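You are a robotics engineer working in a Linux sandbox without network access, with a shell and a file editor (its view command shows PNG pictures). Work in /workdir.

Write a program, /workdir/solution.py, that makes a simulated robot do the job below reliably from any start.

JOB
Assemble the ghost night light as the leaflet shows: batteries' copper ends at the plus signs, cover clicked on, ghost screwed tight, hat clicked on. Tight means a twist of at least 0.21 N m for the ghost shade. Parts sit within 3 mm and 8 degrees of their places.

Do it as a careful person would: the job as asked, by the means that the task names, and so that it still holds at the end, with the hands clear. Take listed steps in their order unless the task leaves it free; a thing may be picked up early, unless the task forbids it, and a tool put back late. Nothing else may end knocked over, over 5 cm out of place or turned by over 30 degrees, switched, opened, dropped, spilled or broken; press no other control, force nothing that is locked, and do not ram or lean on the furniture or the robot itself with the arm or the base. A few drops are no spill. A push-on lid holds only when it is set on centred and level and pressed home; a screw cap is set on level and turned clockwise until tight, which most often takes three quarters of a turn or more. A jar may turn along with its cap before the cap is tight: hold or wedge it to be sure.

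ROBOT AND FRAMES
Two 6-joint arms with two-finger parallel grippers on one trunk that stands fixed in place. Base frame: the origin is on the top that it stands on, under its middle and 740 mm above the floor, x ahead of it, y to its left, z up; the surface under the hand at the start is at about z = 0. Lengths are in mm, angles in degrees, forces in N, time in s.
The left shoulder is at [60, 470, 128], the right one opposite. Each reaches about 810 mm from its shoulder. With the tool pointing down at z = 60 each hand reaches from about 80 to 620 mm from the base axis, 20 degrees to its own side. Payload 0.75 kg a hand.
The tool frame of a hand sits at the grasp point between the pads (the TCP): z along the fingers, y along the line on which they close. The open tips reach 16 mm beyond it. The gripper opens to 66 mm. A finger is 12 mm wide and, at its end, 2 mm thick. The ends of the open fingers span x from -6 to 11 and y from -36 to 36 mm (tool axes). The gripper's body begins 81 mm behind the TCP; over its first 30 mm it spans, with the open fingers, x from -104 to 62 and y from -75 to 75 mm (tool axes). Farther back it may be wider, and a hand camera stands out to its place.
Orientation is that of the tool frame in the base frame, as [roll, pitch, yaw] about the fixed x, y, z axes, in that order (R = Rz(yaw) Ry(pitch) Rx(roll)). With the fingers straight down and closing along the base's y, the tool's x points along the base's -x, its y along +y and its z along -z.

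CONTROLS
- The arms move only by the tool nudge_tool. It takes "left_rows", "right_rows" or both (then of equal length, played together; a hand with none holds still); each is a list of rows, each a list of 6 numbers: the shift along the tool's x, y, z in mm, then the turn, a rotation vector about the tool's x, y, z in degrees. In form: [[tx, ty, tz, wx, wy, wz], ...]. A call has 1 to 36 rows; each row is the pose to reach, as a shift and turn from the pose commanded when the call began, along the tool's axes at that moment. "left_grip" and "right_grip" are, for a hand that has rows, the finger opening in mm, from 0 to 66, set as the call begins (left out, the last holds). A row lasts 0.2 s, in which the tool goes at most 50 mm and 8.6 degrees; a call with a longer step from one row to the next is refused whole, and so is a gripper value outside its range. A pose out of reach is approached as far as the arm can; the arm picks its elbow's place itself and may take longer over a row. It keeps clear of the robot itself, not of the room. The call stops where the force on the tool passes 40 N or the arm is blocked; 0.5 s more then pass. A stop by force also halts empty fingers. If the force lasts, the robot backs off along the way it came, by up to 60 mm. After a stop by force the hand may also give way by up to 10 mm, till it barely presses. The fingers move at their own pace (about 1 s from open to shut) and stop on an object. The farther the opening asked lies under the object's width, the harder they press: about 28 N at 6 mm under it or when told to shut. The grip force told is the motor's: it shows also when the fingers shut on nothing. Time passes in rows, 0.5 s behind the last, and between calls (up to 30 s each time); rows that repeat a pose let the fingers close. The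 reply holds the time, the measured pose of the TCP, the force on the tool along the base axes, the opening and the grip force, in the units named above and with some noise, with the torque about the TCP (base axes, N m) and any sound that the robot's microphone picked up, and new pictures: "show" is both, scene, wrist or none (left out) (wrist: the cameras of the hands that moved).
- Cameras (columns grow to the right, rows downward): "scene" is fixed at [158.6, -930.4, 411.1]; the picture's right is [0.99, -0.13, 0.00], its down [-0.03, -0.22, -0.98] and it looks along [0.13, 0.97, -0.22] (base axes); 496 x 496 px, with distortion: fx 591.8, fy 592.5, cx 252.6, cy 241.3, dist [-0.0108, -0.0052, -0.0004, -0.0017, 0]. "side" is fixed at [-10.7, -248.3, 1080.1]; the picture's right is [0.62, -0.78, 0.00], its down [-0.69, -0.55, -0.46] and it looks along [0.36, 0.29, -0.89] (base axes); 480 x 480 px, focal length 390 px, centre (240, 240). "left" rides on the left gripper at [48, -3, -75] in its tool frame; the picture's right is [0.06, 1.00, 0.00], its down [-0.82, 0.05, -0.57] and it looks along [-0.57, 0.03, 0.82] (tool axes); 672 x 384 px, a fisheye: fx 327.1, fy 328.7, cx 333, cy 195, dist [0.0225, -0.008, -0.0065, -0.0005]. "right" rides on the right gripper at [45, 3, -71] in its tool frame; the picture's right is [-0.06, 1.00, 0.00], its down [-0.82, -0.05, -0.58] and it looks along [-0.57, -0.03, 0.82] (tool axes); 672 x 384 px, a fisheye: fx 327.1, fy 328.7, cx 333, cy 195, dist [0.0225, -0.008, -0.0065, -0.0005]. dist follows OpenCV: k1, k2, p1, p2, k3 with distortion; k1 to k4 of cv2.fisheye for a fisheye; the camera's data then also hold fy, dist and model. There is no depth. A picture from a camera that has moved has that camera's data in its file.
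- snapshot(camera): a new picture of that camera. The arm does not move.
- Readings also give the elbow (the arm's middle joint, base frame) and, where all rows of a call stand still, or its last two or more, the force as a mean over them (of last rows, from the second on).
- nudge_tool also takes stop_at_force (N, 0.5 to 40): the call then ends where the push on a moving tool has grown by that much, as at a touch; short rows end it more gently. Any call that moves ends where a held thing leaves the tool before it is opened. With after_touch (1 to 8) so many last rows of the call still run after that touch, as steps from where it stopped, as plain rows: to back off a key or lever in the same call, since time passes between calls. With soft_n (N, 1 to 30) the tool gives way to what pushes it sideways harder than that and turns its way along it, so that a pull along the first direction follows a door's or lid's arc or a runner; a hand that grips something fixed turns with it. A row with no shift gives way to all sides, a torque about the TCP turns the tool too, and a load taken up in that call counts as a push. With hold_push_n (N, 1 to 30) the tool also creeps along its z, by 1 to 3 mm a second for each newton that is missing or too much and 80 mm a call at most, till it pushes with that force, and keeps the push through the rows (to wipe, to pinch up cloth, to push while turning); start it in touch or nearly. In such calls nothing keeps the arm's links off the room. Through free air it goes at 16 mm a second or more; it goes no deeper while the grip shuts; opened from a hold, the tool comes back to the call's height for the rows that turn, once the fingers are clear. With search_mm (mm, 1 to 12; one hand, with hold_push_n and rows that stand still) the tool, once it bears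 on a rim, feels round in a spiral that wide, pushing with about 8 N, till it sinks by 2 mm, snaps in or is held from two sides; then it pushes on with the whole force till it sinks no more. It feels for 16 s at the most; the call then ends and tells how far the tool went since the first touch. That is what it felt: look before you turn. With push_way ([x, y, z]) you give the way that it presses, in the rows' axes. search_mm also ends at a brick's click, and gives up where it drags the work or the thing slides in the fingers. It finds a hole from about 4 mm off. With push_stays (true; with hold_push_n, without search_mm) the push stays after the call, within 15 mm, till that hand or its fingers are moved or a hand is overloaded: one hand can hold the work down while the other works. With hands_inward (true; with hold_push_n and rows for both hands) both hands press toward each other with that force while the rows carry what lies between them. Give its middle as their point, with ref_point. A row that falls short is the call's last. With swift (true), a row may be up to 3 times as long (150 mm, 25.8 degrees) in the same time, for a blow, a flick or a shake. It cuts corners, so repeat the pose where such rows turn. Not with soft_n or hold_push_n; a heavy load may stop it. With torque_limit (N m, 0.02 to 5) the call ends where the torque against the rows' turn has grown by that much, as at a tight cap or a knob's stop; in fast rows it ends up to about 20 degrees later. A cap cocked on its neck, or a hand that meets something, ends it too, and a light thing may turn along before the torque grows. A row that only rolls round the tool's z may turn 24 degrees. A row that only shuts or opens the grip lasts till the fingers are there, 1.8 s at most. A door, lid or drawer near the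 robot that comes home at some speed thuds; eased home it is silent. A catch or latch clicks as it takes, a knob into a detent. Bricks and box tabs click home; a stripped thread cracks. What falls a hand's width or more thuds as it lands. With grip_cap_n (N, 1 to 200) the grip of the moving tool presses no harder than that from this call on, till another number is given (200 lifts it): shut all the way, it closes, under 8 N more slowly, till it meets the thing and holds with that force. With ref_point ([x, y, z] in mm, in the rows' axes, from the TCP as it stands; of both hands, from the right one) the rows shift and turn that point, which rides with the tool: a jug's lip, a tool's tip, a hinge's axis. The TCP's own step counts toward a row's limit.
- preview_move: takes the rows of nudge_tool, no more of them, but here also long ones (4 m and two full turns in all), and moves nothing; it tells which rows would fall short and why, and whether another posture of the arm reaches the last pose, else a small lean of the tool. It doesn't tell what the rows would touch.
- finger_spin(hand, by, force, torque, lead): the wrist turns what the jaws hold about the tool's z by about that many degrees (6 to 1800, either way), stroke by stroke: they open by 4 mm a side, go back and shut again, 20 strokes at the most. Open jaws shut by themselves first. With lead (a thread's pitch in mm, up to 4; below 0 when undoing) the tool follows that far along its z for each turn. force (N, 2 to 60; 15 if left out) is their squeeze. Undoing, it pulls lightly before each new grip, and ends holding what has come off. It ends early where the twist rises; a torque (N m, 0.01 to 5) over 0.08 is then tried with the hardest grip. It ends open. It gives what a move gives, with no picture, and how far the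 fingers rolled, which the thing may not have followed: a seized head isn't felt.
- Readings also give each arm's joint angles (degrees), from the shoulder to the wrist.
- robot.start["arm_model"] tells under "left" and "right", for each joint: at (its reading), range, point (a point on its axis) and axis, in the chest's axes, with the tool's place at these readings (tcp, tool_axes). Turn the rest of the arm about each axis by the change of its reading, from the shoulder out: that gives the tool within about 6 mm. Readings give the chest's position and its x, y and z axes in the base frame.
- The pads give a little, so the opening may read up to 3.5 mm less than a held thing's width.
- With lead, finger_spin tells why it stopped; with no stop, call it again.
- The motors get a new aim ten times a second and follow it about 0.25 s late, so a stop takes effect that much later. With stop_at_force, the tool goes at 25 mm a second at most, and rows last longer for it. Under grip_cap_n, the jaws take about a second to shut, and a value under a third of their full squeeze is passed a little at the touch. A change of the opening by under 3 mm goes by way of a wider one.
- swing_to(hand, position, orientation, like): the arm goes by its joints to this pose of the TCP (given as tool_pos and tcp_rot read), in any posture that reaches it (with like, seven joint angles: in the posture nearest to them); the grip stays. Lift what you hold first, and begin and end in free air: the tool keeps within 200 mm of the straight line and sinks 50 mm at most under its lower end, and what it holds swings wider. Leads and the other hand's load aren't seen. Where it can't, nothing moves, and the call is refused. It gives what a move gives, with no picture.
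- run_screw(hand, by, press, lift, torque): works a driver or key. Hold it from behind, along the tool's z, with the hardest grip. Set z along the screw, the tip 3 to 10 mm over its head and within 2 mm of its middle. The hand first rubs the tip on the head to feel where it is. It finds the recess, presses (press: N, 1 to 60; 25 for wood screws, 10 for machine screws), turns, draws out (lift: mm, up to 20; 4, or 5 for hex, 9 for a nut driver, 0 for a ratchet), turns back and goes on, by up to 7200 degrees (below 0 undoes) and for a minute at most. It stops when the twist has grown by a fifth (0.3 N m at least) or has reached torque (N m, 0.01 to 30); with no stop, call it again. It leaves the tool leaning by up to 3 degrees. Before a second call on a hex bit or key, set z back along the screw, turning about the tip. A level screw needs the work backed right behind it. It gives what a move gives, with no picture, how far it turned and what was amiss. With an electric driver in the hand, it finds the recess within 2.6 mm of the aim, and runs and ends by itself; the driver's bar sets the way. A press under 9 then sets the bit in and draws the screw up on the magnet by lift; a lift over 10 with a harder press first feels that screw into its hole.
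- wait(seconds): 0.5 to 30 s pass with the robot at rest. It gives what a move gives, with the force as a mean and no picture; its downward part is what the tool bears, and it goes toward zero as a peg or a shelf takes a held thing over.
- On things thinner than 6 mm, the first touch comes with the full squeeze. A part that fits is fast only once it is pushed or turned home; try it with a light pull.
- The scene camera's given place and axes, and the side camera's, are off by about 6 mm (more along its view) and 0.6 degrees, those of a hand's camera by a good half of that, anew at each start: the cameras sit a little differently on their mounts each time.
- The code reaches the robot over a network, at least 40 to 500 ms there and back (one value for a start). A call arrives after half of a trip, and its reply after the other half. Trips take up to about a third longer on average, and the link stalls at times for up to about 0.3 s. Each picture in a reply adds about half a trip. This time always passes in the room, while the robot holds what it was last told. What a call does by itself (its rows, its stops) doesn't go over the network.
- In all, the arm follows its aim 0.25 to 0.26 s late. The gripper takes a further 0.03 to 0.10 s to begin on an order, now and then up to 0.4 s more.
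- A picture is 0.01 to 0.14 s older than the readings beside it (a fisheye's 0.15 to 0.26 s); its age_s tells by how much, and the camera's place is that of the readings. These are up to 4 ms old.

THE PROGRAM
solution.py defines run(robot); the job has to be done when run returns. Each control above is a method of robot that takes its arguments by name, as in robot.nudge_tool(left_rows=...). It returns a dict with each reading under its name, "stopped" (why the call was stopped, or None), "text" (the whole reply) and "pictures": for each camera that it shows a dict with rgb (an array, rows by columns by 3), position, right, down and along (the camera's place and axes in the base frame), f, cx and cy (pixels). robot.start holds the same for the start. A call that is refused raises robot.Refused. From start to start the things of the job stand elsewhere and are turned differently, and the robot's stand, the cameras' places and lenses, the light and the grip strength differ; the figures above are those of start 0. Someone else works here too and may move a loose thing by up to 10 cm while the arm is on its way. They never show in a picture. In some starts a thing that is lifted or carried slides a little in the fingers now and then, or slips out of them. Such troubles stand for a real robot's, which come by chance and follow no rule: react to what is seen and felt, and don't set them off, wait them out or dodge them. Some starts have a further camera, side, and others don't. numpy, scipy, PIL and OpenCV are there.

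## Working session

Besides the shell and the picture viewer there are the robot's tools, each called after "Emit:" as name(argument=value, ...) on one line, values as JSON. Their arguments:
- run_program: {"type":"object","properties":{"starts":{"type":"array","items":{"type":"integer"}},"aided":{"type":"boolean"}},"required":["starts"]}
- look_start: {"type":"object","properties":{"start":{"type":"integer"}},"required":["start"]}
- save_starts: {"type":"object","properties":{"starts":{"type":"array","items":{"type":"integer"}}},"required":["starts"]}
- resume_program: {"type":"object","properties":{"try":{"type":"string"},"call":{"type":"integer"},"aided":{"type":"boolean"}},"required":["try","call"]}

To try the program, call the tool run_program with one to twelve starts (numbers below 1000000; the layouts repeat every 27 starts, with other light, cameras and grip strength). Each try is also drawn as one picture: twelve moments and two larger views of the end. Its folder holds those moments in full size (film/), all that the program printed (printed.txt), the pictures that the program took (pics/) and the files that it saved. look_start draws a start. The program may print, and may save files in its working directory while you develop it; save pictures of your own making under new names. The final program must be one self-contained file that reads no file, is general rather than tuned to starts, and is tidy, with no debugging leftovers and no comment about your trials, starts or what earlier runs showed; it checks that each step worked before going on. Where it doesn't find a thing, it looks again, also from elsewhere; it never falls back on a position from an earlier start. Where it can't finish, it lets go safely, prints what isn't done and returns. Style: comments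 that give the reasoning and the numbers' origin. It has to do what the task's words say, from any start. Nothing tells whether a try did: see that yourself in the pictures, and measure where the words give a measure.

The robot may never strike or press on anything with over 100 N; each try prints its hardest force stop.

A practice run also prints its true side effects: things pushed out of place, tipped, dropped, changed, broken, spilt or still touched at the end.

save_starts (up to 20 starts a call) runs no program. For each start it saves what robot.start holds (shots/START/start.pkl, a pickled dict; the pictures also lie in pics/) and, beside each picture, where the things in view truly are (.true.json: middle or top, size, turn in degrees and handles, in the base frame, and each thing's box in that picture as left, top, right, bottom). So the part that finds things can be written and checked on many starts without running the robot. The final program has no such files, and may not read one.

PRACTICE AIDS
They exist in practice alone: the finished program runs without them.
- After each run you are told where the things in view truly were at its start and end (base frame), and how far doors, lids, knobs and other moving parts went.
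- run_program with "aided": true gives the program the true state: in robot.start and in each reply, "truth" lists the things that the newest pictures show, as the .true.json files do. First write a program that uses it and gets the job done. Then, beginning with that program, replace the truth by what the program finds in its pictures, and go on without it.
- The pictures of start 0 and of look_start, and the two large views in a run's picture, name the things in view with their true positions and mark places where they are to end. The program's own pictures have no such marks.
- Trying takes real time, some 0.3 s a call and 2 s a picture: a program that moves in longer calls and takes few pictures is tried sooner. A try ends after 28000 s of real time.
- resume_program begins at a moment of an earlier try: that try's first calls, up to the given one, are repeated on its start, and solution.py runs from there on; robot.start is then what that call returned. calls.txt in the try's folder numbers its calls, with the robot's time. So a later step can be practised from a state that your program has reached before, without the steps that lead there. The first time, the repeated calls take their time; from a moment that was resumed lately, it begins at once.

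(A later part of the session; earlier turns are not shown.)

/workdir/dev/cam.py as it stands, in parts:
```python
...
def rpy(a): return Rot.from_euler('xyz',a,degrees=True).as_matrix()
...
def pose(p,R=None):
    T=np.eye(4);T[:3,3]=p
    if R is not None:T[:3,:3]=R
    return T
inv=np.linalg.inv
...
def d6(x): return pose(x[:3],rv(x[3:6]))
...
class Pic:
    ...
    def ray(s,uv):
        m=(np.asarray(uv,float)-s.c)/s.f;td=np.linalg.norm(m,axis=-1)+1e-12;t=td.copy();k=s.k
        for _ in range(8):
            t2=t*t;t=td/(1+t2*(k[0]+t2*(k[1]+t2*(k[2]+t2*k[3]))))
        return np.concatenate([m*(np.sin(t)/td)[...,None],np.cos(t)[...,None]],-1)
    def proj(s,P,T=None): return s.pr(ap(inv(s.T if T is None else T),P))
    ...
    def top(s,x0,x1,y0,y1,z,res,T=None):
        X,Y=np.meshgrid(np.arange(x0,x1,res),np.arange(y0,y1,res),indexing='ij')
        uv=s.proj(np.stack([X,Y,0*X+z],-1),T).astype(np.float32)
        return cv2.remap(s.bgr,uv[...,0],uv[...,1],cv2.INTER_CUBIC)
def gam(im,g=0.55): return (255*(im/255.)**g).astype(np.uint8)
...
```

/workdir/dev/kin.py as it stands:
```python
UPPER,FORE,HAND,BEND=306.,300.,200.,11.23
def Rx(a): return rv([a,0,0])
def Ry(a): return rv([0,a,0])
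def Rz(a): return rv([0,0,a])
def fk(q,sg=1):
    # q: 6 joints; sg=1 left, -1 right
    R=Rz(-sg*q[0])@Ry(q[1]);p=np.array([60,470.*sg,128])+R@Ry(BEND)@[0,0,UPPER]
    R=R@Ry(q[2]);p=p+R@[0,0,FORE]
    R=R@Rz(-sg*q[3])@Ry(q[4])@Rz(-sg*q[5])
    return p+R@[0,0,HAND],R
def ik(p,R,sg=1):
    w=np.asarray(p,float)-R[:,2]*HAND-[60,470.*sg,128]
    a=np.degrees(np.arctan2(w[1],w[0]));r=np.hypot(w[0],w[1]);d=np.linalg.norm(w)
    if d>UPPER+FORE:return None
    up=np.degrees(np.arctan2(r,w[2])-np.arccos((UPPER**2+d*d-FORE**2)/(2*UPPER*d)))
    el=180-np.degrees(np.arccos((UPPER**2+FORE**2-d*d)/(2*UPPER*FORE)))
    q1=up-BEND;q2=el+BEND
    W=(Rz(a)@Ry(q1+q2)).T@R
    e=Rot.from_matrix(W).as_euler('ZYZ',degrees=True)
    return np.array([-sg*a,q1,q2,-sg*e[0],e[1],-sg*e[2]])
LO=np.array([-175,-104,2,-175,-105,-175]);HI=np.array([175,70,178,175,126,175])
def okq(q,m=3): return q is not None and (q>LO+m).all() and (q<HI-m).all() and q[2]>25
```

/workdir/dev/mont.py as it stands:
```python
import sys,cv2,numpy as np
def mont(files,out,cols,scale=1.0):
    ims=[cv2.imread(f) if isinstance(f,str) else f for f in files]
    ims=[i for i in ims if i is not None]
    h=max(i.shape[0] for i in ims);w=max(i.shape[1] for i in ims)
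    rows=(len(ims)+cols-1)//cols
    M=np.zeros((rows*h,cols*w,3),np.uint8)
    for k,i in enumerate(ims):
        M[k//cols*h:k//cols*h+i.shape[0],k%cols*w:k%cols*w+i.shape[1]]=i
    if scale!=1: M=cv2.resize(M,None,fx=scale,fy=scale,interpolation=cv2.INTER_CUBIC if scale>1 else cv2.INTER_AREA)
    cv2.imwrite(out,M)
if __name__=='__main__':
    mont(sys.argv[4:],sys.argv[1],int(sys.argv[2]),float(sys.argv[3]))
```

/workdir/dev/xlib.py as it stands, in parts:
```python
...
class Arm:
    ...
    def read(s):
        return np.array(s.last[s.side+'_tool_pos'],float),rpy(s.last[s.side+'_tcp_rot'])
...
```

Emit:
run_program(starts=[0,1,3,5,10], aided=true)

```text
start 0: the program ran to its end; ended at 103 s after 42 calls; force stops 0; side effects: none; picture: runs/005_start0/film.png
truly, at the start (base frame, mm): green battery middle [469.0, 272.0, 7.0], turned 41.0 degrees; green battery middle [185.0, 245.0, 7.0], turned -142.0 degrees; bulb cover middle [315.0, 408.0, 11.0], turned 116.0 degrees; ghost shade middle [331.0, 64.0, 48.0], turned -1.0 degrees; witch hat middle [188.0, 18.0, 23.0], turned -145.0 degrees; eyeball stopper middle [211.0, -309.0, 25.0], turned -90.0 degrees; potion stand middle [316.0, -247.0, 10.0], turned -90.0 degrees; leaflet middle [595.0, -247.0, 133.0], turned -90.0 degrees; pumpkin stopper middle [211.0, -265.0, 26.0], turned -90.0 degrees; night light base middle [311.0, 233.0, 15.0], turned -90.0 degrees; leaflet middle [619.0, 257.0, 133.0], turned -89.0 degrees; oval potion bottle middle [211.0, -162.0, 35.0], turned -110.0 degrees; round potion bottle middle [366.0, -82.0, 35.0], turned -70.0 degrees
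truly, at the end (base frame, mm): green battery middle [469.0, 272.0, 7.0], turned 41.0 degrees; green battery middle [185.0, 245.0, 7.0], turned -142.0 degrees; bulb cover middle [315.0, 408.0, 11.0], turned 116.0 degrees; ghost shade middle [331.0, 64.0, 48.0], turned -1.0 degrees; witch hat middle [188.0, 18.0, 23.0], turned -145.0 degrees; night light base middle [311.0, 233.0, 15.0], turned -90.0 degrees; eyeball stopper middle [211.0, -309.0, 25.0], turned -90.0 degrees; potion stand middle [316.0, -247.0, 10.0], turned -90.0 degrees; leaflet middle [595.0, -247.0, 133.0], turned -90.0 degrees; pumpkin stopper middle [211.0, -265.0, 26.0], turned -90.0 degrees; leaflet middle [619.0, 257.0, 133.0], turned -89.0 degrees; square potion bottle middle [291.0, -42.0, 35.0], turned -115.0 degrees; oval potion bottle middle [211.0, -162.0, 35.0], turned -110.0 degrees; round potion bottle middle [366.0, -82.0, 35.0], turned -70.0 degrees; six-sided potion bottle middle [211.0, -87.0, 35.0], turned -75.0 degrees
t2.0 cmd [301. 293. 170.] err [-0.1  1.6  4.5] [ 0.1 -0.7 -0.1] F [-0.4, 0.5, 6.6] M [0.29, 0.3, -0.09] g 66.0 0.2 None
t4.2 cmd [301. 293. 170.] err [-0.2  1.7  3.8] [ 0.2 -0.6 -0.1] F [-1.7, 2.4, 3.6] M [-0.01, 0.01, 0.0] g 45.0 0.1 None
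t6.3 cmd [301. 293. 170.] err [-0.5  1.6  2.4] [ 0.3 -0.4 -0.2] F [-3.4, 2.6, 1.8] M [-0.04, -0.02, 0.01] g 30.0 0.1 None
t8.3 cmd [301. 293. 170.] err [-0.6  1.4  2.1] [ 0.3 -0.3 -0.2] F [-0.6, -0.8, 4.0] M [0.31, 0.28, -0.03] g 15.0 0.0 None
t10.3 cmd [301. 293. 170.] err [-0.7  1.4  2. ] [ 0.4 -0.4 -0.2] F [-2.5, 2.0, 0.8] M [-0.04, 0.07, -0.03] g 0.0 21.7 None
t12.9 cmd [301. 293. 170.] err [-0.5  1.3  1.5] [ 0.3 -0.3 -0.2] F [0.8, -1.6, 3.4] M [0.31, 0.26, -0.01] g 66.0 0.0 None

start 1: the program ran to its end; ended at 116 s after 42 calls; force stops 0; side effects: none; picture: runs/005_start1/film.png
truly, at the start (base frame, mm): green battery middle [167.0, 162.0, 7.0], turned -120.0 degrees; green battery middle [251.0, 382.0, 7.0], turned 48.0 degrees; bulb cover middle [442.0, 400.0, 11.0], turned 24.0 degrees; ghost shade middle [474.0, -18.0, 48.0], turned -148.0 degrees; witch hat middle [351.0, 54.0, 23.0], turned -93.0 degrees; eyeball stopper middle [261.0, -359.0, 25.0], turned -90.0 degrees; potion stand middle [366.0, -297.0, 10.0], turned -90.0 degrees; pumpkin stopper middle [261.0, -315.0, 26.0], turned -90.0 degrees; leaflet middle [645.0, -297.0, 133.0], turned -90.0 degrees; oval potion bottle middle [261.0, -212.0, 35.0], turned -110.0 degrees; night light base middle [361.0, 183.0, 15.0], turned -90.0 degrees; round potion bottle middle [416.0, -132.0, 35.0], turned -70.0 degrees; six-sided potion bottle middle [261.0, -137.0, 35.0], turned -75.0 degrees; square potion bottle middle [341.0, -92.0, 35.0], turned -115.0 degrees; leaflet middle [651.0, 204.0, 133.0], turned -92.0 degrees
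truly, at the end (base frame, mm): green battery middle [167.0, 162.0, 7.0], turned -120.0 degrees; green battery middle [251.0, 382.0, 7.0], turned 48.0 degrees; bulb cover middle [442.0, 400.0, 11.0], turned 24.0 degrees; ghost shade middle [474.0, -18.0, 48.0], turned -148.0 degrees; witch hat middle [351.0, 54.0, 23.0], turned -93.0 degrees; night light base middle [361.0, 183.0, 15.0], turned -90.0 degrees; eyeball stopper middle [261.0, -359.0, 25.0], turned -90.0 degrees; potion stand middle [366.0, -297.0, 10.0], turned -90.0 degrees; pumpkin stopper middle [261.0, -315.0, 26.0], turned -90.0 degrees; square potion bottle middle [341.0, -92.0, 35.0], turned -115.0 degrees; six-sided potion bottle middle [261.0, -137.0, 35.0], turned -75.0 degrees; leaflet middle [645.0, -297.0, 133.0], turned -90.0 degrees; oval potion bottle middle [261.0, -212.0, 35.0], turned -110.0 degrees; round potion bottle middle [416.0, -132.0, 35.0], turned -70.0 degrees; leaflet middle [651.0, 204.0, 133.0], turned -92.0 degrees
t1.8 cmd [351. 243. 170.] err [-0.7  4.   1. ] [0.5 0.3 0. ] F [-10.6, 8.8, -3.4] M [0.27, 0.24, -0.07] g 66.1 0.2 None
t3.9 cmd [351. 243. 170.] err [-0.3  3.5  1. ] [0.4 0.2 0. ] F [-8.6, 6.8, -2.5] M [0.22, 0.2, -0.06] g 45.0 0.2 None
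t6.0 cmd [351. 243. 170.] err [0.1 3.2 1.1] [0.3 0.1 0. ] F [-7.2, 4.8, -0.1] M [0.18, 0.16, -0.02] g 30.1 0.1 None
t8.1 cmd [351. 243. 170.] err [0.4 2.8 1.1] [ 0.3 -0.  -0.1] F [-4.3, 4.3, 0.1] M [0.21, 0.21, -0.07] g 14.9 0.1 None
t10.2 cmd [351. 243. 170.] err [0.7 2.5 0.8] [ 0.2 -0.1 -0. ] F [-0.7, 1.0, 2.2] M [0.24, 0.23, -0.07] g 0.0 25.7 None
t12.8 cmd [351. 243. 170.] err [0.7 2.3 0.7] [ 0.2 -0.1 -0. ] F [-3.1, 2.3, 0.3] M [0.16, 0.18, -0.06] g 66.1 0.0 None

start 3: the program ran to its end; ended at 114 s after 42 calls; force stops 0; side effects: none; picture: runs/005_start3/film.png
truly, at the start (base frame, mm): green battery middle [456.0, 156.0, 7.0], turned -13.0 degrees; green battery middle [188.0, 236.0, 7.0], turned -114.0 degrees; bulb cover middle [309.0, 464.0, 11.0], turned 179.0 degrees; ghost shade middle [406.0, -14.0, 48.0], turned -78.0 degrees; witch hat middle [186.0, 158.0, 23.0], turned -143.0 degrees; eyeball stopper middle [261.0, -359.0, 25.0], turned -90.0 degrees; potion stand middle [366.0, -297.0, 10.0], turned -90.0 degrees; pumpkin stopper middle [261.0, -315.0, 26.0], turned -90.0 degrees; leaflet middle [645.0, -297.0, 133.0], turned -90.0 degrees; oval potion bottle middle [261.0, -212.0, 35.0], turned -110.0 degrees; round potion bottle middle [416.0, -132.0, 35.0], turned -70.0 degrees; night light base middle [361.0, 183.0, 15.0], turned -90.0 degrees; six-sided potion bottle middle [261.0, -137.0, 35.0], turned -75.0 degrees; square potion bottle middle [341.0, -92.0, 35.0], turned -115.0 degrees
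truly, at the end (base frame, mm): green battery middle [456.0, 156.0, 7.0], turned -13.0 degrees; green battery middle [188.0, 236.0, 7.0], turned -114.0 degrees; bulb cover middle [309.0, 464.0, 11.0], turned 179.0 degrees; ghost shade middle [406.0, -14.0, 48.0], turned -78.0 degrees; witch hat middle [186.0, 158.0, 23.0], turned -143.0 degrees; night light base middle [361.0, 183.0, 15.0], turned -90.0 degrees; eyeball stopper middle [261.0, -359.0, 25.0], turned -90.0 degrees; potion stand middle [366.0, -297.0, 10.0], turned -90.0 degrees; pumpkin stopper middle [261.0, -315.0, 26.0], turned -90.0 degrees; leaflet middle [645.0, -297.0, 133.0], turned -90.0 degrees; square potion bottle middle [341.0, -92.0, 35.0], turned -115.0 degrees; leaflet middle [663.0, 152.0, 133.0], turned -86.0 degrees; oval potion bottle middle [261.0, -212.0, 35.0], turned -110.0 degrees; round potion bottle middle [416.0, -132.0, 35.0], turned -70.0 degrees; six-sided potion bottle middle [261.0, -137.0, 35.0], turned -75.0 degrees
t2.0 cmd [351. 243. 170.] err [-2.8  2.4 -1.5] [ 0.5  0.  -0.1] F [-12.5, 9.0, -4.0] M [0.18, 0.1, -0.06] g 65.9 0.1 None
t4.0 cmd [351. 243. 170.] err [-2.2  1.8 -1.4] [ 0.4  0.  -0.1] F [-10.4, 8.3, -4.4] M [0.02, -0.02, -0.04] g 44.9 0.0 None
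t6.0 cmd [351. 243. 170.] err [-1.9  1.4 -1.2] [ 0.4 -0.1 -0.2] F [-5.9, 4.7, 0.3] M [0.19, 0.31, -0.07] g 30.0 0.1 None
t8.0 cmd [351. 243. 170.] err [-1.6  1.2 -1.1] [ 0.3 -0.2 -0.2] F [-5.8, 4.7, -0.2] M [0.18, 0.29, -0.07] g 14.9 0.2 None
t9.9 cmd [351. 243. 170.] err [-1.3  0.9 -1.1] [ 0.3 -0.2 -0.2] F [-4.8, 4.6, 0.0] M [0.22, 0.28, -0.06] g 0.0 18.9 None
t13.4 cmd [351. 243. 170.] err [-1.2  0.8 -1.1] [ 0.3 -0.2 -0.2] F [-1.0, 0.4, -0.1] M [0.01, 0.04, 0.02] g 65.9 0.1 None

start 5: the program ran to its end; ended at 118 s after 42 calls; force stops 0; side effects: none; picture: runs/005_start5/film.png
truly, at the start (base frame, mm): green battery middle [372.0, 79.0, 7.0], turned -57.0 degrees; green battery middle [174.0, 99.0, 7.0], turned 167.0 degrees; bulb cover middle [337.0, 384.0, 11.0], turned -67.0 degrees; ghost shade middle [145.0, 193.0, 48.0], turned -21.0 degrees; witch hat middle [260.0, 66.0, 23.0], turned 100.0 degrees; potion stand middle [316.0, -297.0, 10.0], turned -90.0 degrees; eyeball stopper middle [211.0, -359.0, 25.0], turned -90.0 degrees; night light base middle [311.0, 183.0, 15.0], turned -90.0 degrees; leaflet middle [595.0, -297.0, 133.0], turned -90.0 degrees; leaflet middle [576.0, 276.0, 133.0], turned -86.0 degrees; pumpkin stopper middle [211.0, -315.0, 26.0], turned -90.0 degrees; oval potion bottle middle [211.0, -212.0, 35.0], turned -110.0 degrees; round potion bottle middle [366.0, -132.0, 35.0], turned -70.0 degrees; six-sided potion bottle middle [211.0, -137.0, 35.0], turned -75.0 degrees; square potion bottle middle [291.0, -92.0, 35.0], turned -115.0 degrees
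truly, at the end (base frame, mm): green battery middle [372.0, 79.0, 7.0], turned -57.0 degrees; green battery middle [174.0, 99.0, 7.0], turned 167.0 degrees; bulb cover middle [337.0, 384.0, 11.0], turned -67.0 degrees; ghost shade middle [145.0, 193.0, 48.0], turned -21.0 degrees; witch hat middle [260.0, 66.0, 23.0], turned 100.0 degrees; night light base middle [311.0, 183.0, 15.0], turned -90.0 degrees; potion stand middle [316.0, -297.0, 10.0], turned -90.0 degrees; eyeball stopper middle [211.0, -359.0, 25.0], turned -90.0 degrees; leaflet middle [595.0, -297.0, 133.0], turned -90.0 degrees; pumpkin stopper middle [211.0, -315.0, 26.0], turned -90.0 degrees; leaflet middle [576.0, 276.0, 133.0], turned -86.0 degrees; square potion bottle middle [291.0, -92.0, 35.0], turned -115.0 degrees; oval potion bottle middle [211.0, -212.0, 35.0], turned -110.0 degrees; round potion bottle middle [366.0, -132.0, 35.0], turned -70.0 degrees; six-sided potion bottle middle [211.0, -137.0, 35.0], turned -75.0 degrees
t1.6 cmd [301. 243. 170.] err [0.5 0.9 3.7] [-0.1 -0.9  0.1] F [1.5, 0.2, 5.2] M [0.27, 0.16, -0.06] g 66.0 0.1 None
t3.6 cmd [301. 243. 170.] err [-0.1  0.2  2. ] [ 0.1 -0.6  0.1] F [-3.6, 4.4, -0.3] M [-0.16, -0.16, 0.01] g 44.8 0.0 None
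t5.7 cmd [301. 243. 170.] err [-0.2  0.2  1.7] [ 0.1 -0.6  0.1] F [0.5, 1.0, 2.9] M [0.08, 0.21, -0.04] g 30.0 0.1 None
t7.7 cmd [301. 243. 170.] err [-0.3  0.2  1.5] [ 0.1 -0.6  0.1] F [0.4, 1.2, 2.6] M [0.1, 0.15, -0.03] g 15.2 0.0 None
t9.7 cmd [301. 243. 170.] err [-0.5  0.   1.1] [ 0.2 -0.6 -0. ] F [-0.5, 1.0, 2.8] M [0.08, 0.17, -0.05] g 0.0 20.5 None
t12.3 cmd [301. 243. 170.] err [-0.5  0.   1. ] [ 0.2 -0.5 -0. ] F [-0.6, 1.3, 0.1] M [-0.14, -0.07, 0.0] g 66.0 0.0 None

start 10: the program ran to its end; ended at 127 s after 42 calls; force stops 1, the hardest at 40 N; side effects: none; picture: runs/005_start10/film.png
truly, at the start (base frame, mm): green battery middle [187.0, 131.0, 7.0], turned 36.0 degrees; green battery middle [264.0, 7.0, 7.0], turned 119.0 degrees; bulb cover middle [326.0, 381.0, 11.0], turned 29.0 degrees; ghost shade middle [372.0, 30.0, 48.0], turned 146.0 degrees; witch hat middle [189.0, 9.0, 23.0], turned -74.0 degrees; potion stand middle [316.0, -297.0, 10.0], turned -90.0 degrees; eyeball stopper middle [211.0, -359.0, 25.0], turned -90.0 degrees; leaflet middle [595.0, -297.0, 133.0], turned -90.0 degrees; pumpkin stopper middle [211.0, -315.0, 26.0], turned -90.0 degrees; night light base middle [311.0, 183.0, 15.0], turned -90.0 degrees; oval potion bottle middle [211.0, -212.0, 35.0], turned -110.0 degrees; round potion bottle middle [366.0, -132.0, 35.0], turned -70.0 degrees; leaflet middle [604.0, 286.0, 133.0], turned -84.0 degrees; six-sided potion bottle middle [211.0, -137.0, 35.0], turned -75.0 degrees; square potion bottle middle [291.0, -92.0, 35.0], turned -115.0 degrees
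truly, at the end (base frame, mm): green battery middle [187.0, 131.0, 7.0], turned 36.0 degrees; green battery middle [264.0, 7.0, 7.0], turned 119.0 degrees; bulb cover middle [326.0, 381.0, 11.0], turned 29.0 degrees; ghost shade middle [372.0, 30.0, 48.0], turned 146.0 degrees; witch hat middle [189.0, 9.0, 23.0], turned -74.0 degrees; night light base middle [311.0, 183.0, 15.0], turned -90.0 degrees; square potion bottle middle [291.0, -92.0, 35.0], turned -115.0 degrees; potion stand middle [316.0, -297.0, 10.0], turned -90.0 degrees; eyeball stopper middle [211.0, -359.0, 25.0], turned -90.0 degrees; six-sided potion bottle middle [211.0, -137.0, 35.0], turned -75.0 degrees; leaflet middle [595.0, -297.0, 133.0], turned -90.0 degrees; pumpkin stopper middle [211.0, -315.0, 26.0], turned -90.0 degrees; round potion bottle middle [366.0, -132.0, 35.0], turned -70.0 degrees; oval potion bottle middle [211.0, -212.0, 35.0], turned -110.0 degrees; leaflet middle [604.0, 286.0, 133.0], turned -84.0 degrees
t2.0 cmd [301. 243. 170.] err [0.7 0.8 6. ] [-0.2 -1.   0. ] F [1.7, -0.2, 6.9] M [0.31, 0.19, -0.11] g 65.9 0.0 None
t4.5 cmd [301. 243. 170.] err [-0.2  0.2  5.3] [-0.3 -0.7  0.1] F [-0.6, 0.9, 4.6] M [0.14, 0.01, 0.0] g 45.1 0.1 None
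t7.0 cmd [301. 243. 170.] err [-0.4  0.   4.1] [-0.2 -0.5  0. ] F [-4.9, 3.5, 0.0] M [-0.22, -0.22, 0.07] g 30.0 0.0 None
t9.5 cmd [301. 243. 170.] err [-0.4  0.1  3.8] [-0.2 -0.5  0. ] F [-0.6, 0.5, 2.9] M [0.11, 0.13, 0.01] g 15.1 0.0 None
t12.1 cmd [301. 243. 170.] err [-0.5  0.2  3.4] [-0.1 -0.4  0. ] F [-1.2, 0.6, 2.6] M [0.1, 0.16, -0.01] g 0.0 22.4 None
t15.2 cmd [301. 243. 170.] err [-0.6  0.3  2.9] [-0.1 -0.4  0. ] F [-1.2, 0.4, 3.6] M [0.11, 0.15, -0.02] g 65.6 0.0 None
```

```bash
cd /workdir; cat > /tmp/a.py <<'E'
import sys;sys.path.insert(0,'/workdir/dev')
from cam import *
from mont import mont
L=pickle.load(open('runs/005_start10/log.pkl','rb'))
for i,l in enumerate(L):
    if l['r']['stopped']:print(i,l['r']['stopped'],l['p'],l['R'][:,2],L[i-1]['p'],l['r']['left_tool_pos'],l['r']['left_tcp_rot'],l['r']['left_ft_force'],l['r']['left_joint angles']);print(l['r']['text'][:300])
ims=[]
for s in (0,1,3,5,10):
    fs=sorted(glob.glob(f'runs/005_start{s}/pics/*_left.png'));L=pickle.load(open(f'runs/005_start{s}/log.pkl','rb'))
    p=Pic(fs[1]);r=L[0]['r'];M=inv(pose(r['left_tool_pos'],rpy(r['left_tcp_rot'])))@p.T
    print(s,len(fs),M[:3,3],M[:3,:3].T.ravel(),p.f,p.c,p.k,p.bgr.shape)
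    if s in(1,3,5): ims+=[fs[1],fs[4],fs[5]]
mont(ims,'/tmp/m.png',3,.95)
for s in range(6,30,2):
    st=pickle.load(open(f'shots/{s}/start.pkl','rb'));p=Pic(f'shots/{s}/pics/000_left.png');r=st
    M=inv(pose(r['left_tool_pos'],rpy(r['left_tcp_rot'])))@p.T
    print(s,M[:3,3],M[:3,:3].T.ravel(),p.f,p.c,p.bgr.shape)
E
python3 /tmp/a.py
```

```text
39 stopped in row 12 (left hand): the force on the tool passed its limit at 40 N (the readings are from after the stop); the commanded pose is now the measured one [231.7  316.78 151.59] [ 0.15  0.   -0.99] [199.99 197.61 142.43] [231.6, 311.4, 135.5] [175.7, 5.0, 171.2] [0.8, 4.8, -2.1] [48.3, -21.7, 0.0, 130.1, -6.9, 70.7, 41.9]
time: 119.2
left_tool_pos: [231.6, 311.4, 135.5]
left_tcp_rot: [175.7, 5.0, 171.2]
left_ft_force: [0.8, 4.8, -2.1]
left_mean force: [20.95, -30.92, -6.39]
left_moment: [-0.12, -0.06, -0.07]
left_grip_width: 65.6
left_gripper_force: 0.2
left_joint angles: [48.3, -21.7, 0.0, 130.1, -6.9, 70.7, 41.9]
l
0 43 [ 48.64  -2.03 -74.93] [ 0.06  1.   -0.   -0.82  0.05 -0.58 -0.58  0.04  0.82] [327.1 328.7] [333. 195.] [0.0225, -0.008, -0.0065, -0.0005] (384, 672, 3)
1 43 [ 48.88  -2.79 -74.89] [ 0.06  1.    0.   -0.82  0.05 -0.57 -0.57  0.03  0.82] [327.1 328.7] [333. 195.] [0.0225, -0.008, -0.0065, -0.0005] (384, 672, 3)
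3 43 [ 48.56  -2.75 -75.03] [ 0.06  1.    0.   -0.82  0.05 -0.57 -0.57  0.03  0.82] [327.1 328.7] [333. 195.] [0.0225, -0.008, -0.0065, -0.0005] (384, 672, 3)
5 43 [ 47.84  -1.67 -75.48] [ 0.06  1.    0.   -0.82  0.05 -0.58 -0.57  0.03  0.82] [327.1 328.7] [333. 195.] [0.0225, -0.008, -0.0065, -0.0005] (384, 672, 3)
10 43 [ 47.43  -2.66 -75.7 ] [ 0.06  1.   -0.   -0.82  0.05 -0.58 -0.57  0.03  0.82] [327.1 328.7] [333. 195.] [0.0225, -0.008, -0.0065, -0.0005] (384, 672, 3)
6 [ 48.48  -3.98 -75.3 ] [ 0.06  1.   -0.   -0.82  0.05 -0.57 -0.57  0.04  0.82] [327.1 328.7] [333. 195.] (384, 672, 3)
8 [ 47.73  -3.44 -75.18] [ 0.06  1.    0.   -0.82  0.05 -0.57 -0.57  0.03  0.82] [327.1 328.7] [333. 195.] (384, 672, 3)
10 [ 47.13  -2.6  -75.49] [ 0.06  1.    0.   -0.82  0.05 -0.58 -0.57  0.03  0.82] [327.1 328.7] [333. 195.] (384, 672, 3)
12 [ 47.96  -1.66 -75.5 ] [ 0.06  1.    0.   -0.82  0.05 -0.58 -0.58  0.03  0.82] [327.1 328.7] [333. 195.] (384, 672, 3)
14 [ 47.03  -3.5  -75.49] [ 0.06  1.    0.   -0.82  0.05 -0.57 -0.57  0.03  0.82] [327.1 328.7] [333. 195.] (384, 672, 3)
16 [ 48.45  -2.32 -75.09] [ 0.06  1.    0.   -0.82  0.05 -0.58 -0.57  0.03  0.82] [327.1 328.7] [333. 195.] (384, 672, 3)
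18 [ 47.23  -1.79 -75.68] [ 0.06  1.   -0.   -0.82  0.05 -0.57 -0.57  0.04  0.82] [327.1 328.7] [333. 195.] (384, 672, 3)
20 [ 47.23  -3.66 -74.99] [ 0.06  1.   -0.   -0.82  0.05 -0.57 -0.57  0.03  0.82] [327.1 328.7] [333. 195.] (384, 672, 3)
22 [ 47.85  -3.65 -75.49] [ 0.06  1.   -0.   -0.82  0.05 -0.58 -0.57  0.04  0.82] [327.1 328.7] [333. 195.] (384, 672, 3)
24 [ 47.29  -2.27 -75.26] [ 0.06  1.   -0.   -0.82  0.05 -0.58 -0.57  0.04  0.82] [327.1 328.7] [333. 195.] (384, 672, 3)
26 [ 47.69  -2.47 -75.01] [ 0.06  1.    0.   -0.82  0.05 -0.57 -0.57  0.03  0.82] [327.1 328.7] [333. 195.] (384, 672, 3)
28 [ 48.63  -2.64 -75.27] [ 0.06  1.   -0.   -0.82  0.05 -0.58 -0.57  0.03  0.82] [327.1 328.7] [333. 195.] (384, 672, 3)
```

View /tmp/m.png

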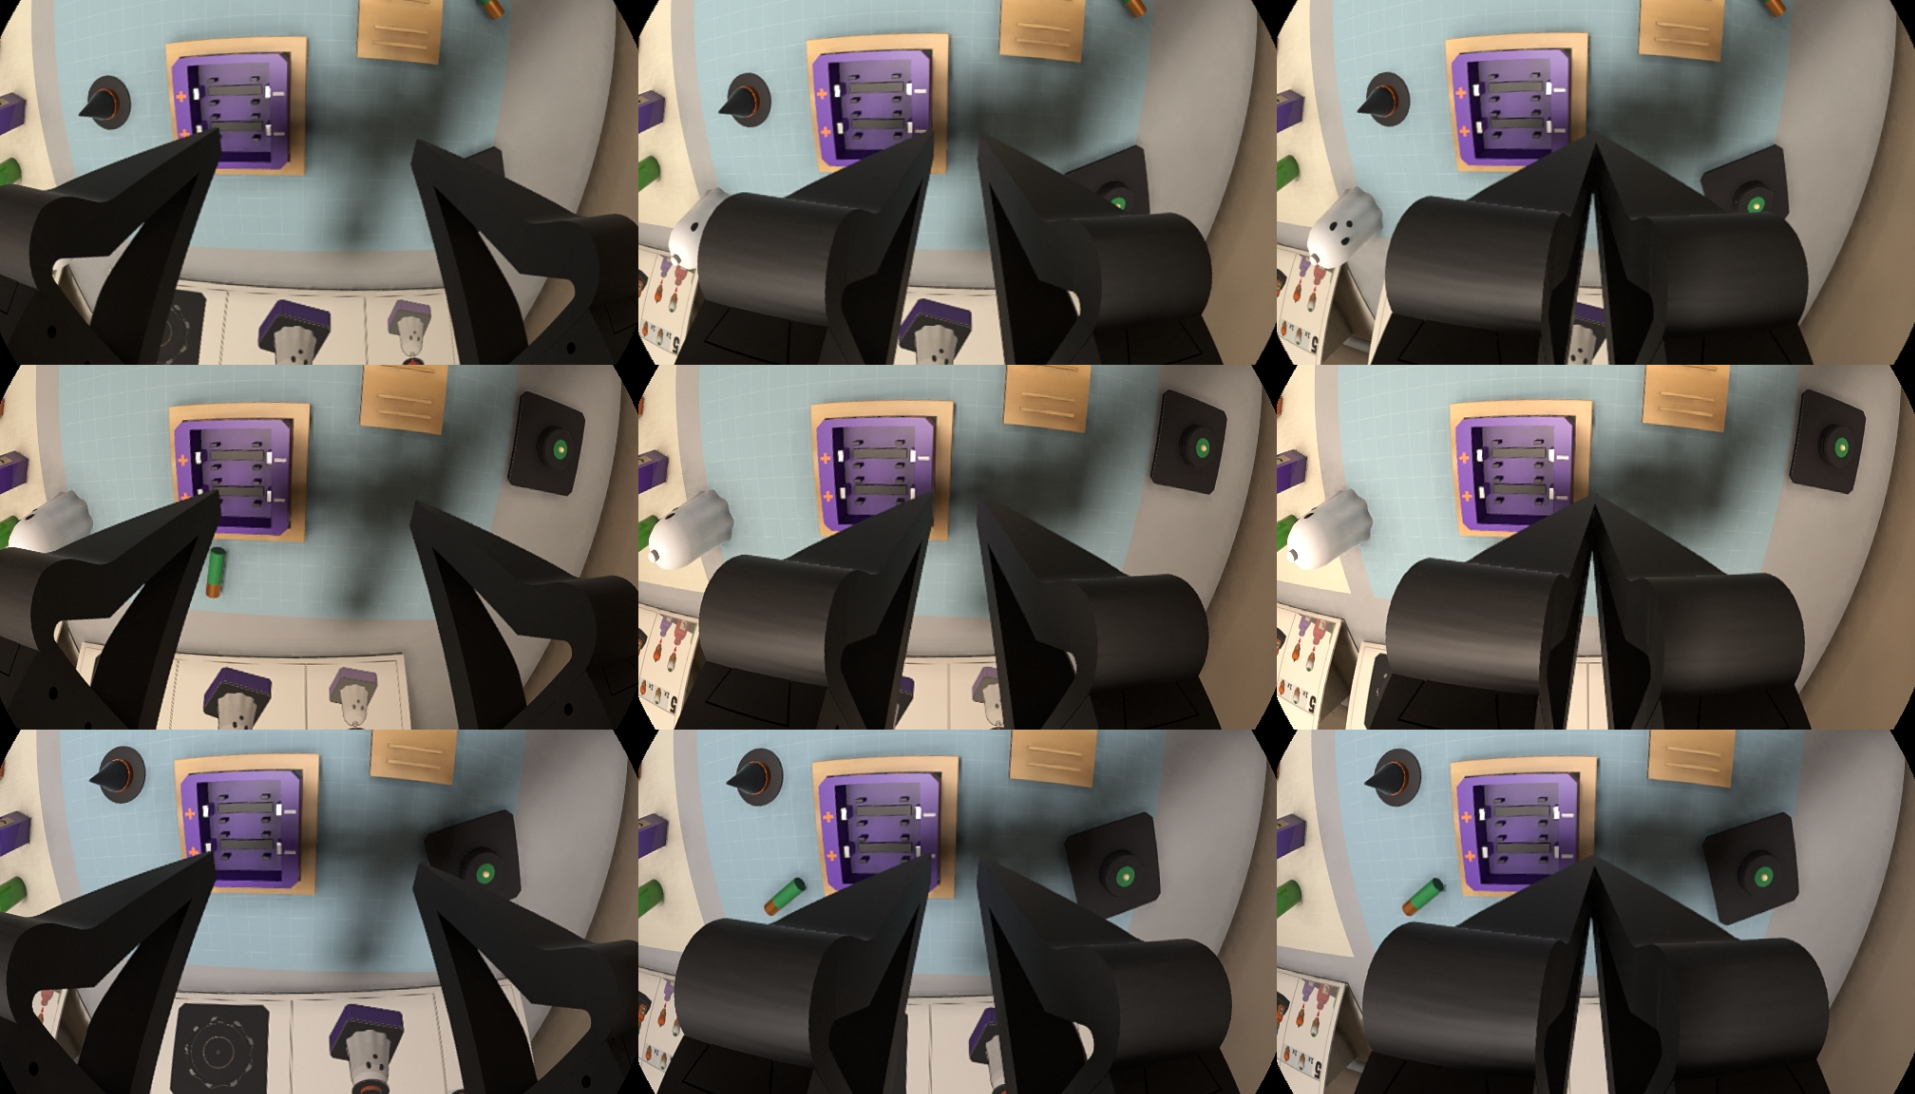

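```bash
cd /workdir; cat > dev/off.py <<'E'
# offline calibration helpers
import sys;sys.path.insert(0,'/workdir/dev')
from cam import *
from mont import mont
exec(open('/workdir/dev/kin.py').read())
ANY=(0,0,0);PURPLE=(.35,-.8,.45);WARM=(.7,0,-.7);BRIGHT=(.33,.33,.33);GREENUP=(0,1,-.3)
def seg(a,b,c,n,m=.12):
    # inside (the side on which contrast c is higher) is to the left of a->b seen from +z
    a=np.array(a,float);b=np.array(b,float);t=np.linspace(m,1-m,n)[:,None] if n>1 else np.array([[.5]])
    d=(b-a)/np.linalg.norm(b-a)
    return np.c_[a+(b-a)*t,np.tile(d,(n,1)),np.tile(c,(n,1))]
def logim(p):
    if not hasattr(p,'L'): p.L=np.log(cv2.GaussianBlur(p.bgr[...,::-1].astype(np.float32),(0,0),.6)+25)
    return p.L
def normals(p,T,E):
    uv=p.proj(E[:,:3],T);t=p.proj(E[:,:3]+E[:,3:6]*.1,T)-uv;t/=np.linalg.norm(t,axis=1)[:,None]+1e-12
    return uv,np.c_[t[:,1],-t[:,0]]
def scan(p,uv,n,c,W):
    s=np.arange(-W-1,W+1.01,.5);t=np.c_[-n[:,1],n[:,0]];v=0
    for k in(-1.3,0,1.3):
        q=(uv[:,None]+s[None,:,None]*n[:,None]+k*t[:,None]).astype(np.float32)
        v=v+cv2.remap(logim(p),q[...,0],q[...,1],cv2.INTER_CUBIC,borderMode=cv2.BORDER_REPLICATE)/3
    g=v[:,4:]-v[:,:-4];s=s[2:-2]
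    sc=np.where((c==0).all(1)[:,None],np.linalg.norm(g,axis=2)*.6,np.einsum('nsk,nk->ns',g,c))
    return s,sc
def pick(s,sc,W,thr=.04):
    pk=np.zeros_like(sc);pk[:,1:-1]=np.where((sc[:,1:-1]>=sc[:,:-2])&(sc[:,1:-1]>sc[:,2:]),sc[:,1:-1],0)
    i=np.argmax(pk*np.exp(-.5*(s/(.7*W))**2),1).clip(1,len(s)-2);r=np.arange(len(i))
    a,b,c=sc[r,i-1],sc[r,i],sc[r,i+1]
    return s[i]+.5*np.clip(.5*(a-c)/(a-2*b+c-1e-9),-1,1),pk[r,i]>thr
def free(mask,uv):
    u=np.round(uv).astype(int);ok=(u[:,0]>2)&(u[:,0]<669)&(u[:,1]>2)&(u[:,1]<381)
    return ok&~mask[u[:,1].clip(0,383),u[:,0].clip(0,671)]
def fitcam(p,T,model,mask,Ws=(8,5,3,2),prior=(10,10,10,3,3,3)):
    T0=T;x=np.zeros(6)
    for W in Ws:
        T=T0@d6(x);E,vis=model(T[:3,3]);uv,n=normals(p,T,E);vis=vis&free(mask,uv)
        d,ok=pick(*scan(p,uv,n,E[:,6:9],W),W);ok&=vis;m=uv+d[:,None]*n
        f=lambda x:np.r_[((p.proj(E[ok,:3],T0@d6(x))-m[ok])*n[ok]).sum(1),x/prior*.3]
        r=least_squares(f,x,loss='cauchy',f_scale=max(W/5,.4),max_nfev=15);x=r.x
    e=np.full(len(E),9.);e[ok]=r.fun[:-6]
    return T0@d6(x),dict(m=m,n=n,ok=np.abs(e)<1.5,vis=vis,q=(np.abs(e)<.8).sum()/max(vis.sum(),1))
def shift(p,T,E,vis,mask,R=45):
    uv,n=normals(p,T,E[vis]);c=E[vis,6:9];k=~(c==0).all(1);uv,n,c=uv[k],n[k],c[k]
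    L=cv2.GaussianBlur(logim(p),(0,0),2);gx=cv2.Sobel(L,-1,1,0)/8;gy=cv2.Sobel(L,-1,0,1)/8;gx[mask]=0;gy[mask]=0
    G=np.pad(np.concatenate([gx,gy],2),((2*R,2*R),(2*R,2*R),(0,0)));S=0
    for (u,v),nn,cc in zip(np.round(uv).astype(int),n,c):
        if -R<=u<672+R and -R<=v<384+R: S=S+np.clip(G[v+R:v+3*R+1,u+R:u+3*R+1]@np.r_[cc*nn[0],cc*nn[1]].astype(np.float32),0,.04)
    j,i=np.unravel_index(np.argmax(S),S.shape);m=uv.mean(0)
    a,b=p.ray(m),p.ray(m+[i-R,j-R])
    return T@pose([0,0,0],Rot.from_rotvec(np.cross(b,a)).as_matrix())
def loop(P,z,c,n,m=.12): return np.vstack([seg([*P[i],z],[*P[(i+1)%len(P)],z],c,n[i%len(n)],m) for i in range(len(P))])
def rect(x,y,a,b): return [(x-a,y-b),(x+a,y-b),(x+a,y+b),(x-a,y+b)]
G0=dict(ch=6,ix=38,iy=31,sx=15,sy=37.7,sl=4.2,sw=1.25,sz=30.3,fr=56,fz=8,fi=44.5,out=44,fx=0,fy=0)
def facing(E,c): return np.cross(E[:,3:6],c-E[:,:3])[:,2]<0
def behind_box(P,c,h,z):
    o=np.zeros(len(P),bool)
    for f in np.linspace(.1,1,6):
        Q=P+(c-P)*(f*(z-P[:,2])/(c[2]-P[:,2]))[:,None];o|=np.abs(Q[:,:2]).max(1)<h
    return o
def base_model(c,g=G0):
    a=g['out'];b=a-g['ch'];Es=[];V=[]
    def add(E,v=None): Es.append(E);V.append(np.ones(len(E),bool) if v is None else v)
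    E=loop([(-b,-a),(b,-a),(a,-b),(a,b),(b,a),(-b,a),(-a,b),(-a,-b)],30,PURPLE,(16,2),.15);E[facing(E,c),6:9]=BRIGHT;add(E)
    E=loop(rect(0,0,g['ix'],g['iy']),30,-np.array(BRIGHT),(14,),.05);E[facing(E,c),6:9]=0;add(E)
    for x in(-g['sx'],g['sx']):
        add(loop(rect(x,g['sy'],g['sw'],g['sl']),g['sz'],GREENUP,(1,3),.2))
        add(loop(rect(x,-g['sy'],g['sw'],g['sl']),g['sz'],WARM,(1,2),.15));add(loop(rect(x,-g['sy'],g['sl'],g['sw']),g['sz'],WARM,(2,1),.15))
    E=loop(rect(g['fx'],g['fy'],g['fr'],g['fr']),g['fz'],WARM,(16,),.04);add(E,~facing(E,c)&~behind_box(E[:,:3],c,45.5,30))
    E=loop(rect(g['fx'],g['fy'],g['fr'],g['fr']),0,WARM,(16,),.04);add(E,facing(E,c))
    if 'mx0' in g:
        E=loop([(g['mx0'],g['my0']),(g['mx1'],g['my0']),(g['mx1'],g['my1']),(g['mx0'],g['my1'])],0,(-.8,.3,.5),(30,),.03);add(E,~behind_box(E[:,:3],c,50,30))
    return np.vstack(Es),np.concatenate(V)
def draw(p,T,E,vis,k=2,g=.7,ok=None):
    im=cv2.resize(gam(p.bgr,g),None,fx=k,fy=k,interpolation=cv2.INTER_CUBIC)
    for i,u in enumerate(p.proj(E[:,:3],T)):
        if vis[i]:cv2.circle(im,tuple(np.round(((u+.5)*k-.5)*8).astype(int)),10,(0,255,0) if ok is None or ok[i] else (0,0,255),-1,cv2.LINE_AA,3)
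    return im
BASES={0:(311,233),1:(361,183),3:(361,183),5:(311,183),10:(311,183)}
def load(s):
    fs=sorted(glob.glob(f'/workdir/runs/005_start{s}/pics/*_left.png'))[1:];L=pickle.load(open(f'/workdir/runs/005_start{s}/log.pkl','rb'))
    P=[Pic(f) for f in fs]
    st=np.array([p.bgr.max(2) for p in P[5:]]);mask=cv2.dilate((np.percentile(st,60,axis=0)<62).astype(np.uint8),np.ones((9,9)))>0
    return P,L,mask
E
cat > /tmp/a.py <<'E'
from off import *
out={}
for s,B in BASES.items():
    P,L,mask=load(s);res=[]
    for p,l in list(zip(P,L))[5:]:
        T=pose([-B[0],-B[1],0])@p.T
        T1=shift(p,T,*base_model(T[:3,3]),mask)
        T2,o=fitcam(p,T1,base_model,mask,Ws=(10,7,5,3,2))
        res.append((p.file,T2,o,l))
    out[s]=res
    print(s,np.array([r[2]['q'] for r in res]))
pickle.dump(out,open('dev/cal1.pkl','wb'))
ims=[]
for s in (0,3):
    P,L,mask=load(s);st=[]
    for f,T,o,l in out[s]:
        if o['q']<.7:continue
        p=Pic(f);p.bgr=p.bgr.astype(np.float32);p.bgr[mask]=np.nan
        a=p.top(-200,200,-240,240,0,.5,T);a[a.max(2)<3]=np.nan;st.append(a.astype(np.float16))
    ims.append(np.nan_to_num(np.nanmedian(np.array(st[:18]).astype(np.float32),0)).clip(0,255).astype(np.uint8))
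mont(ims,'/tmp/m.png',2)
E
time PYTHONPATH=dev python3 /tmp/a.py 2>&1 | grep -v Warn
```

```text
Traceback (most recent call last):
  File "/tmp/a.py", line 1, in <module>
    from off import *
  File "/workdir/dev/off.py", line 3, in <module>
    from cam import *
  File "/workdir/dev/cam.py", line 1, in <module>
    import numpy as np, cv2, json, glob, pickle
ModuleNotFoundError: No module named 'cv2'
real	0m0.149s
user	0m0.215s
sys	0m0.016s
```

View /tmp/m.png

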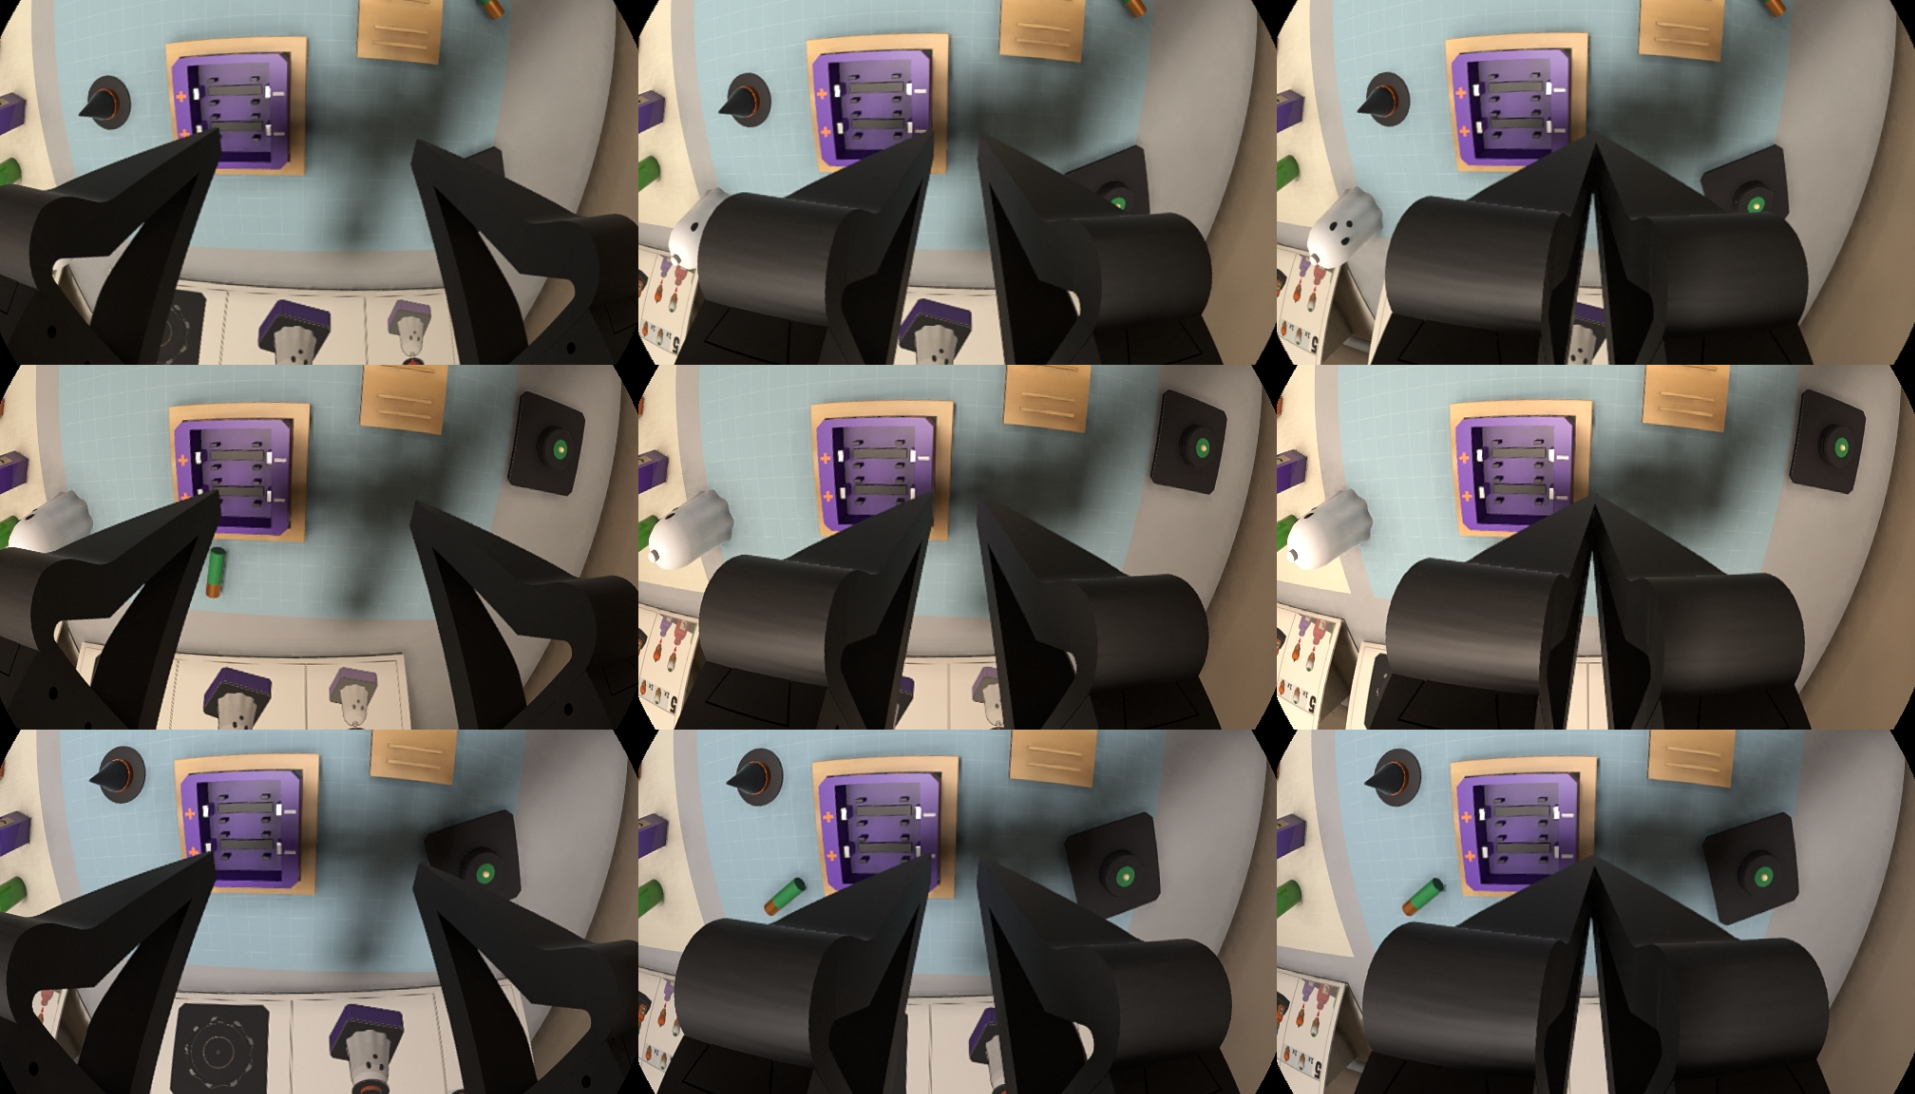

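```bash
cd /workdir; cat > py <<'E'
#!/bin/sh
cd /workdir; OMP_NUM_THREADS=1 OPENBLAS_NUM_THREADS=1 PYTHONPATH=/workdir/dev:/workdir:$PYTHONPATH exec python3 -W ignore "$@"
E
chmod +x py; time ./py /tmp/a.py
```

```text
0 [0.78 0.84 0.79 0.76 0.76 0.8  0.74 0.76 0.85 0.8  0.76 0.76 0.84 0.69 0.83 0.81 0.73 0.75 0.74 0.75 0.84 0.84 0.75 0.81 0.84 0.85 0.79 0.9  0.7  0.69 0.88 0.81 0.76
 0.87 0.81 0.71 0.77]
1 [0.84 0.71 0.74 0.86 0.71 0.74 0.76 0.7  0.8  0.76 0.74 0.78 0.83 0.81 0.87 0.81 0.8  0.81 0.75 0.9  0.87 0.76 0.73 0.78 0.75 0.77 0.97 0.79 0.71 0.82 0.83 0.81 0.82
 0.74 0.84 0.82 0.83]
3 [0.88 0.78 0.93 0.78 0.76 0.84 0.74 0.9  0.7  0.81 0.84 0.78 0.88 0.81 0.78 0.76 0.64 0.75 0.91 0.6  0.78 0.67 0.87 0.8  0.77 0.93 0.95 0.76 0.83 0.8  0.82 0.78 0.79
 0.71 0.77 0.74 0.88]
5 [0.87 0.78 0.86 0.68 0.75 0.74 0.88 0.82 0.8  0.81 0.86 0.79 0.86 0.77 0.76 0.77 0.75 0.71 0.75 0.9  0.86 0.83 0.81 0.75 0.79 0.73 0.77 0.77 0.75 0.75 0.83 0.73 0.77
 0.81 0.76 0.87 0.7 ]
10 [0.86 0.89 0.71 0.78 0.73 0.93 0.78 0.82 0.82 0.78 0.74 0.78 0.9  0.75 0.75 0.79 0.87 0.85 0.77 0.8  0.86 0.79 0.82 0.83 0.83 0.87 0.81 0.74 0.76 0.82 0.72 0.88 0.83
 0.69 0.78 0.73 0.49]
real	0m34.567s
user	0m32.199s
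sys	0m2.964s
```

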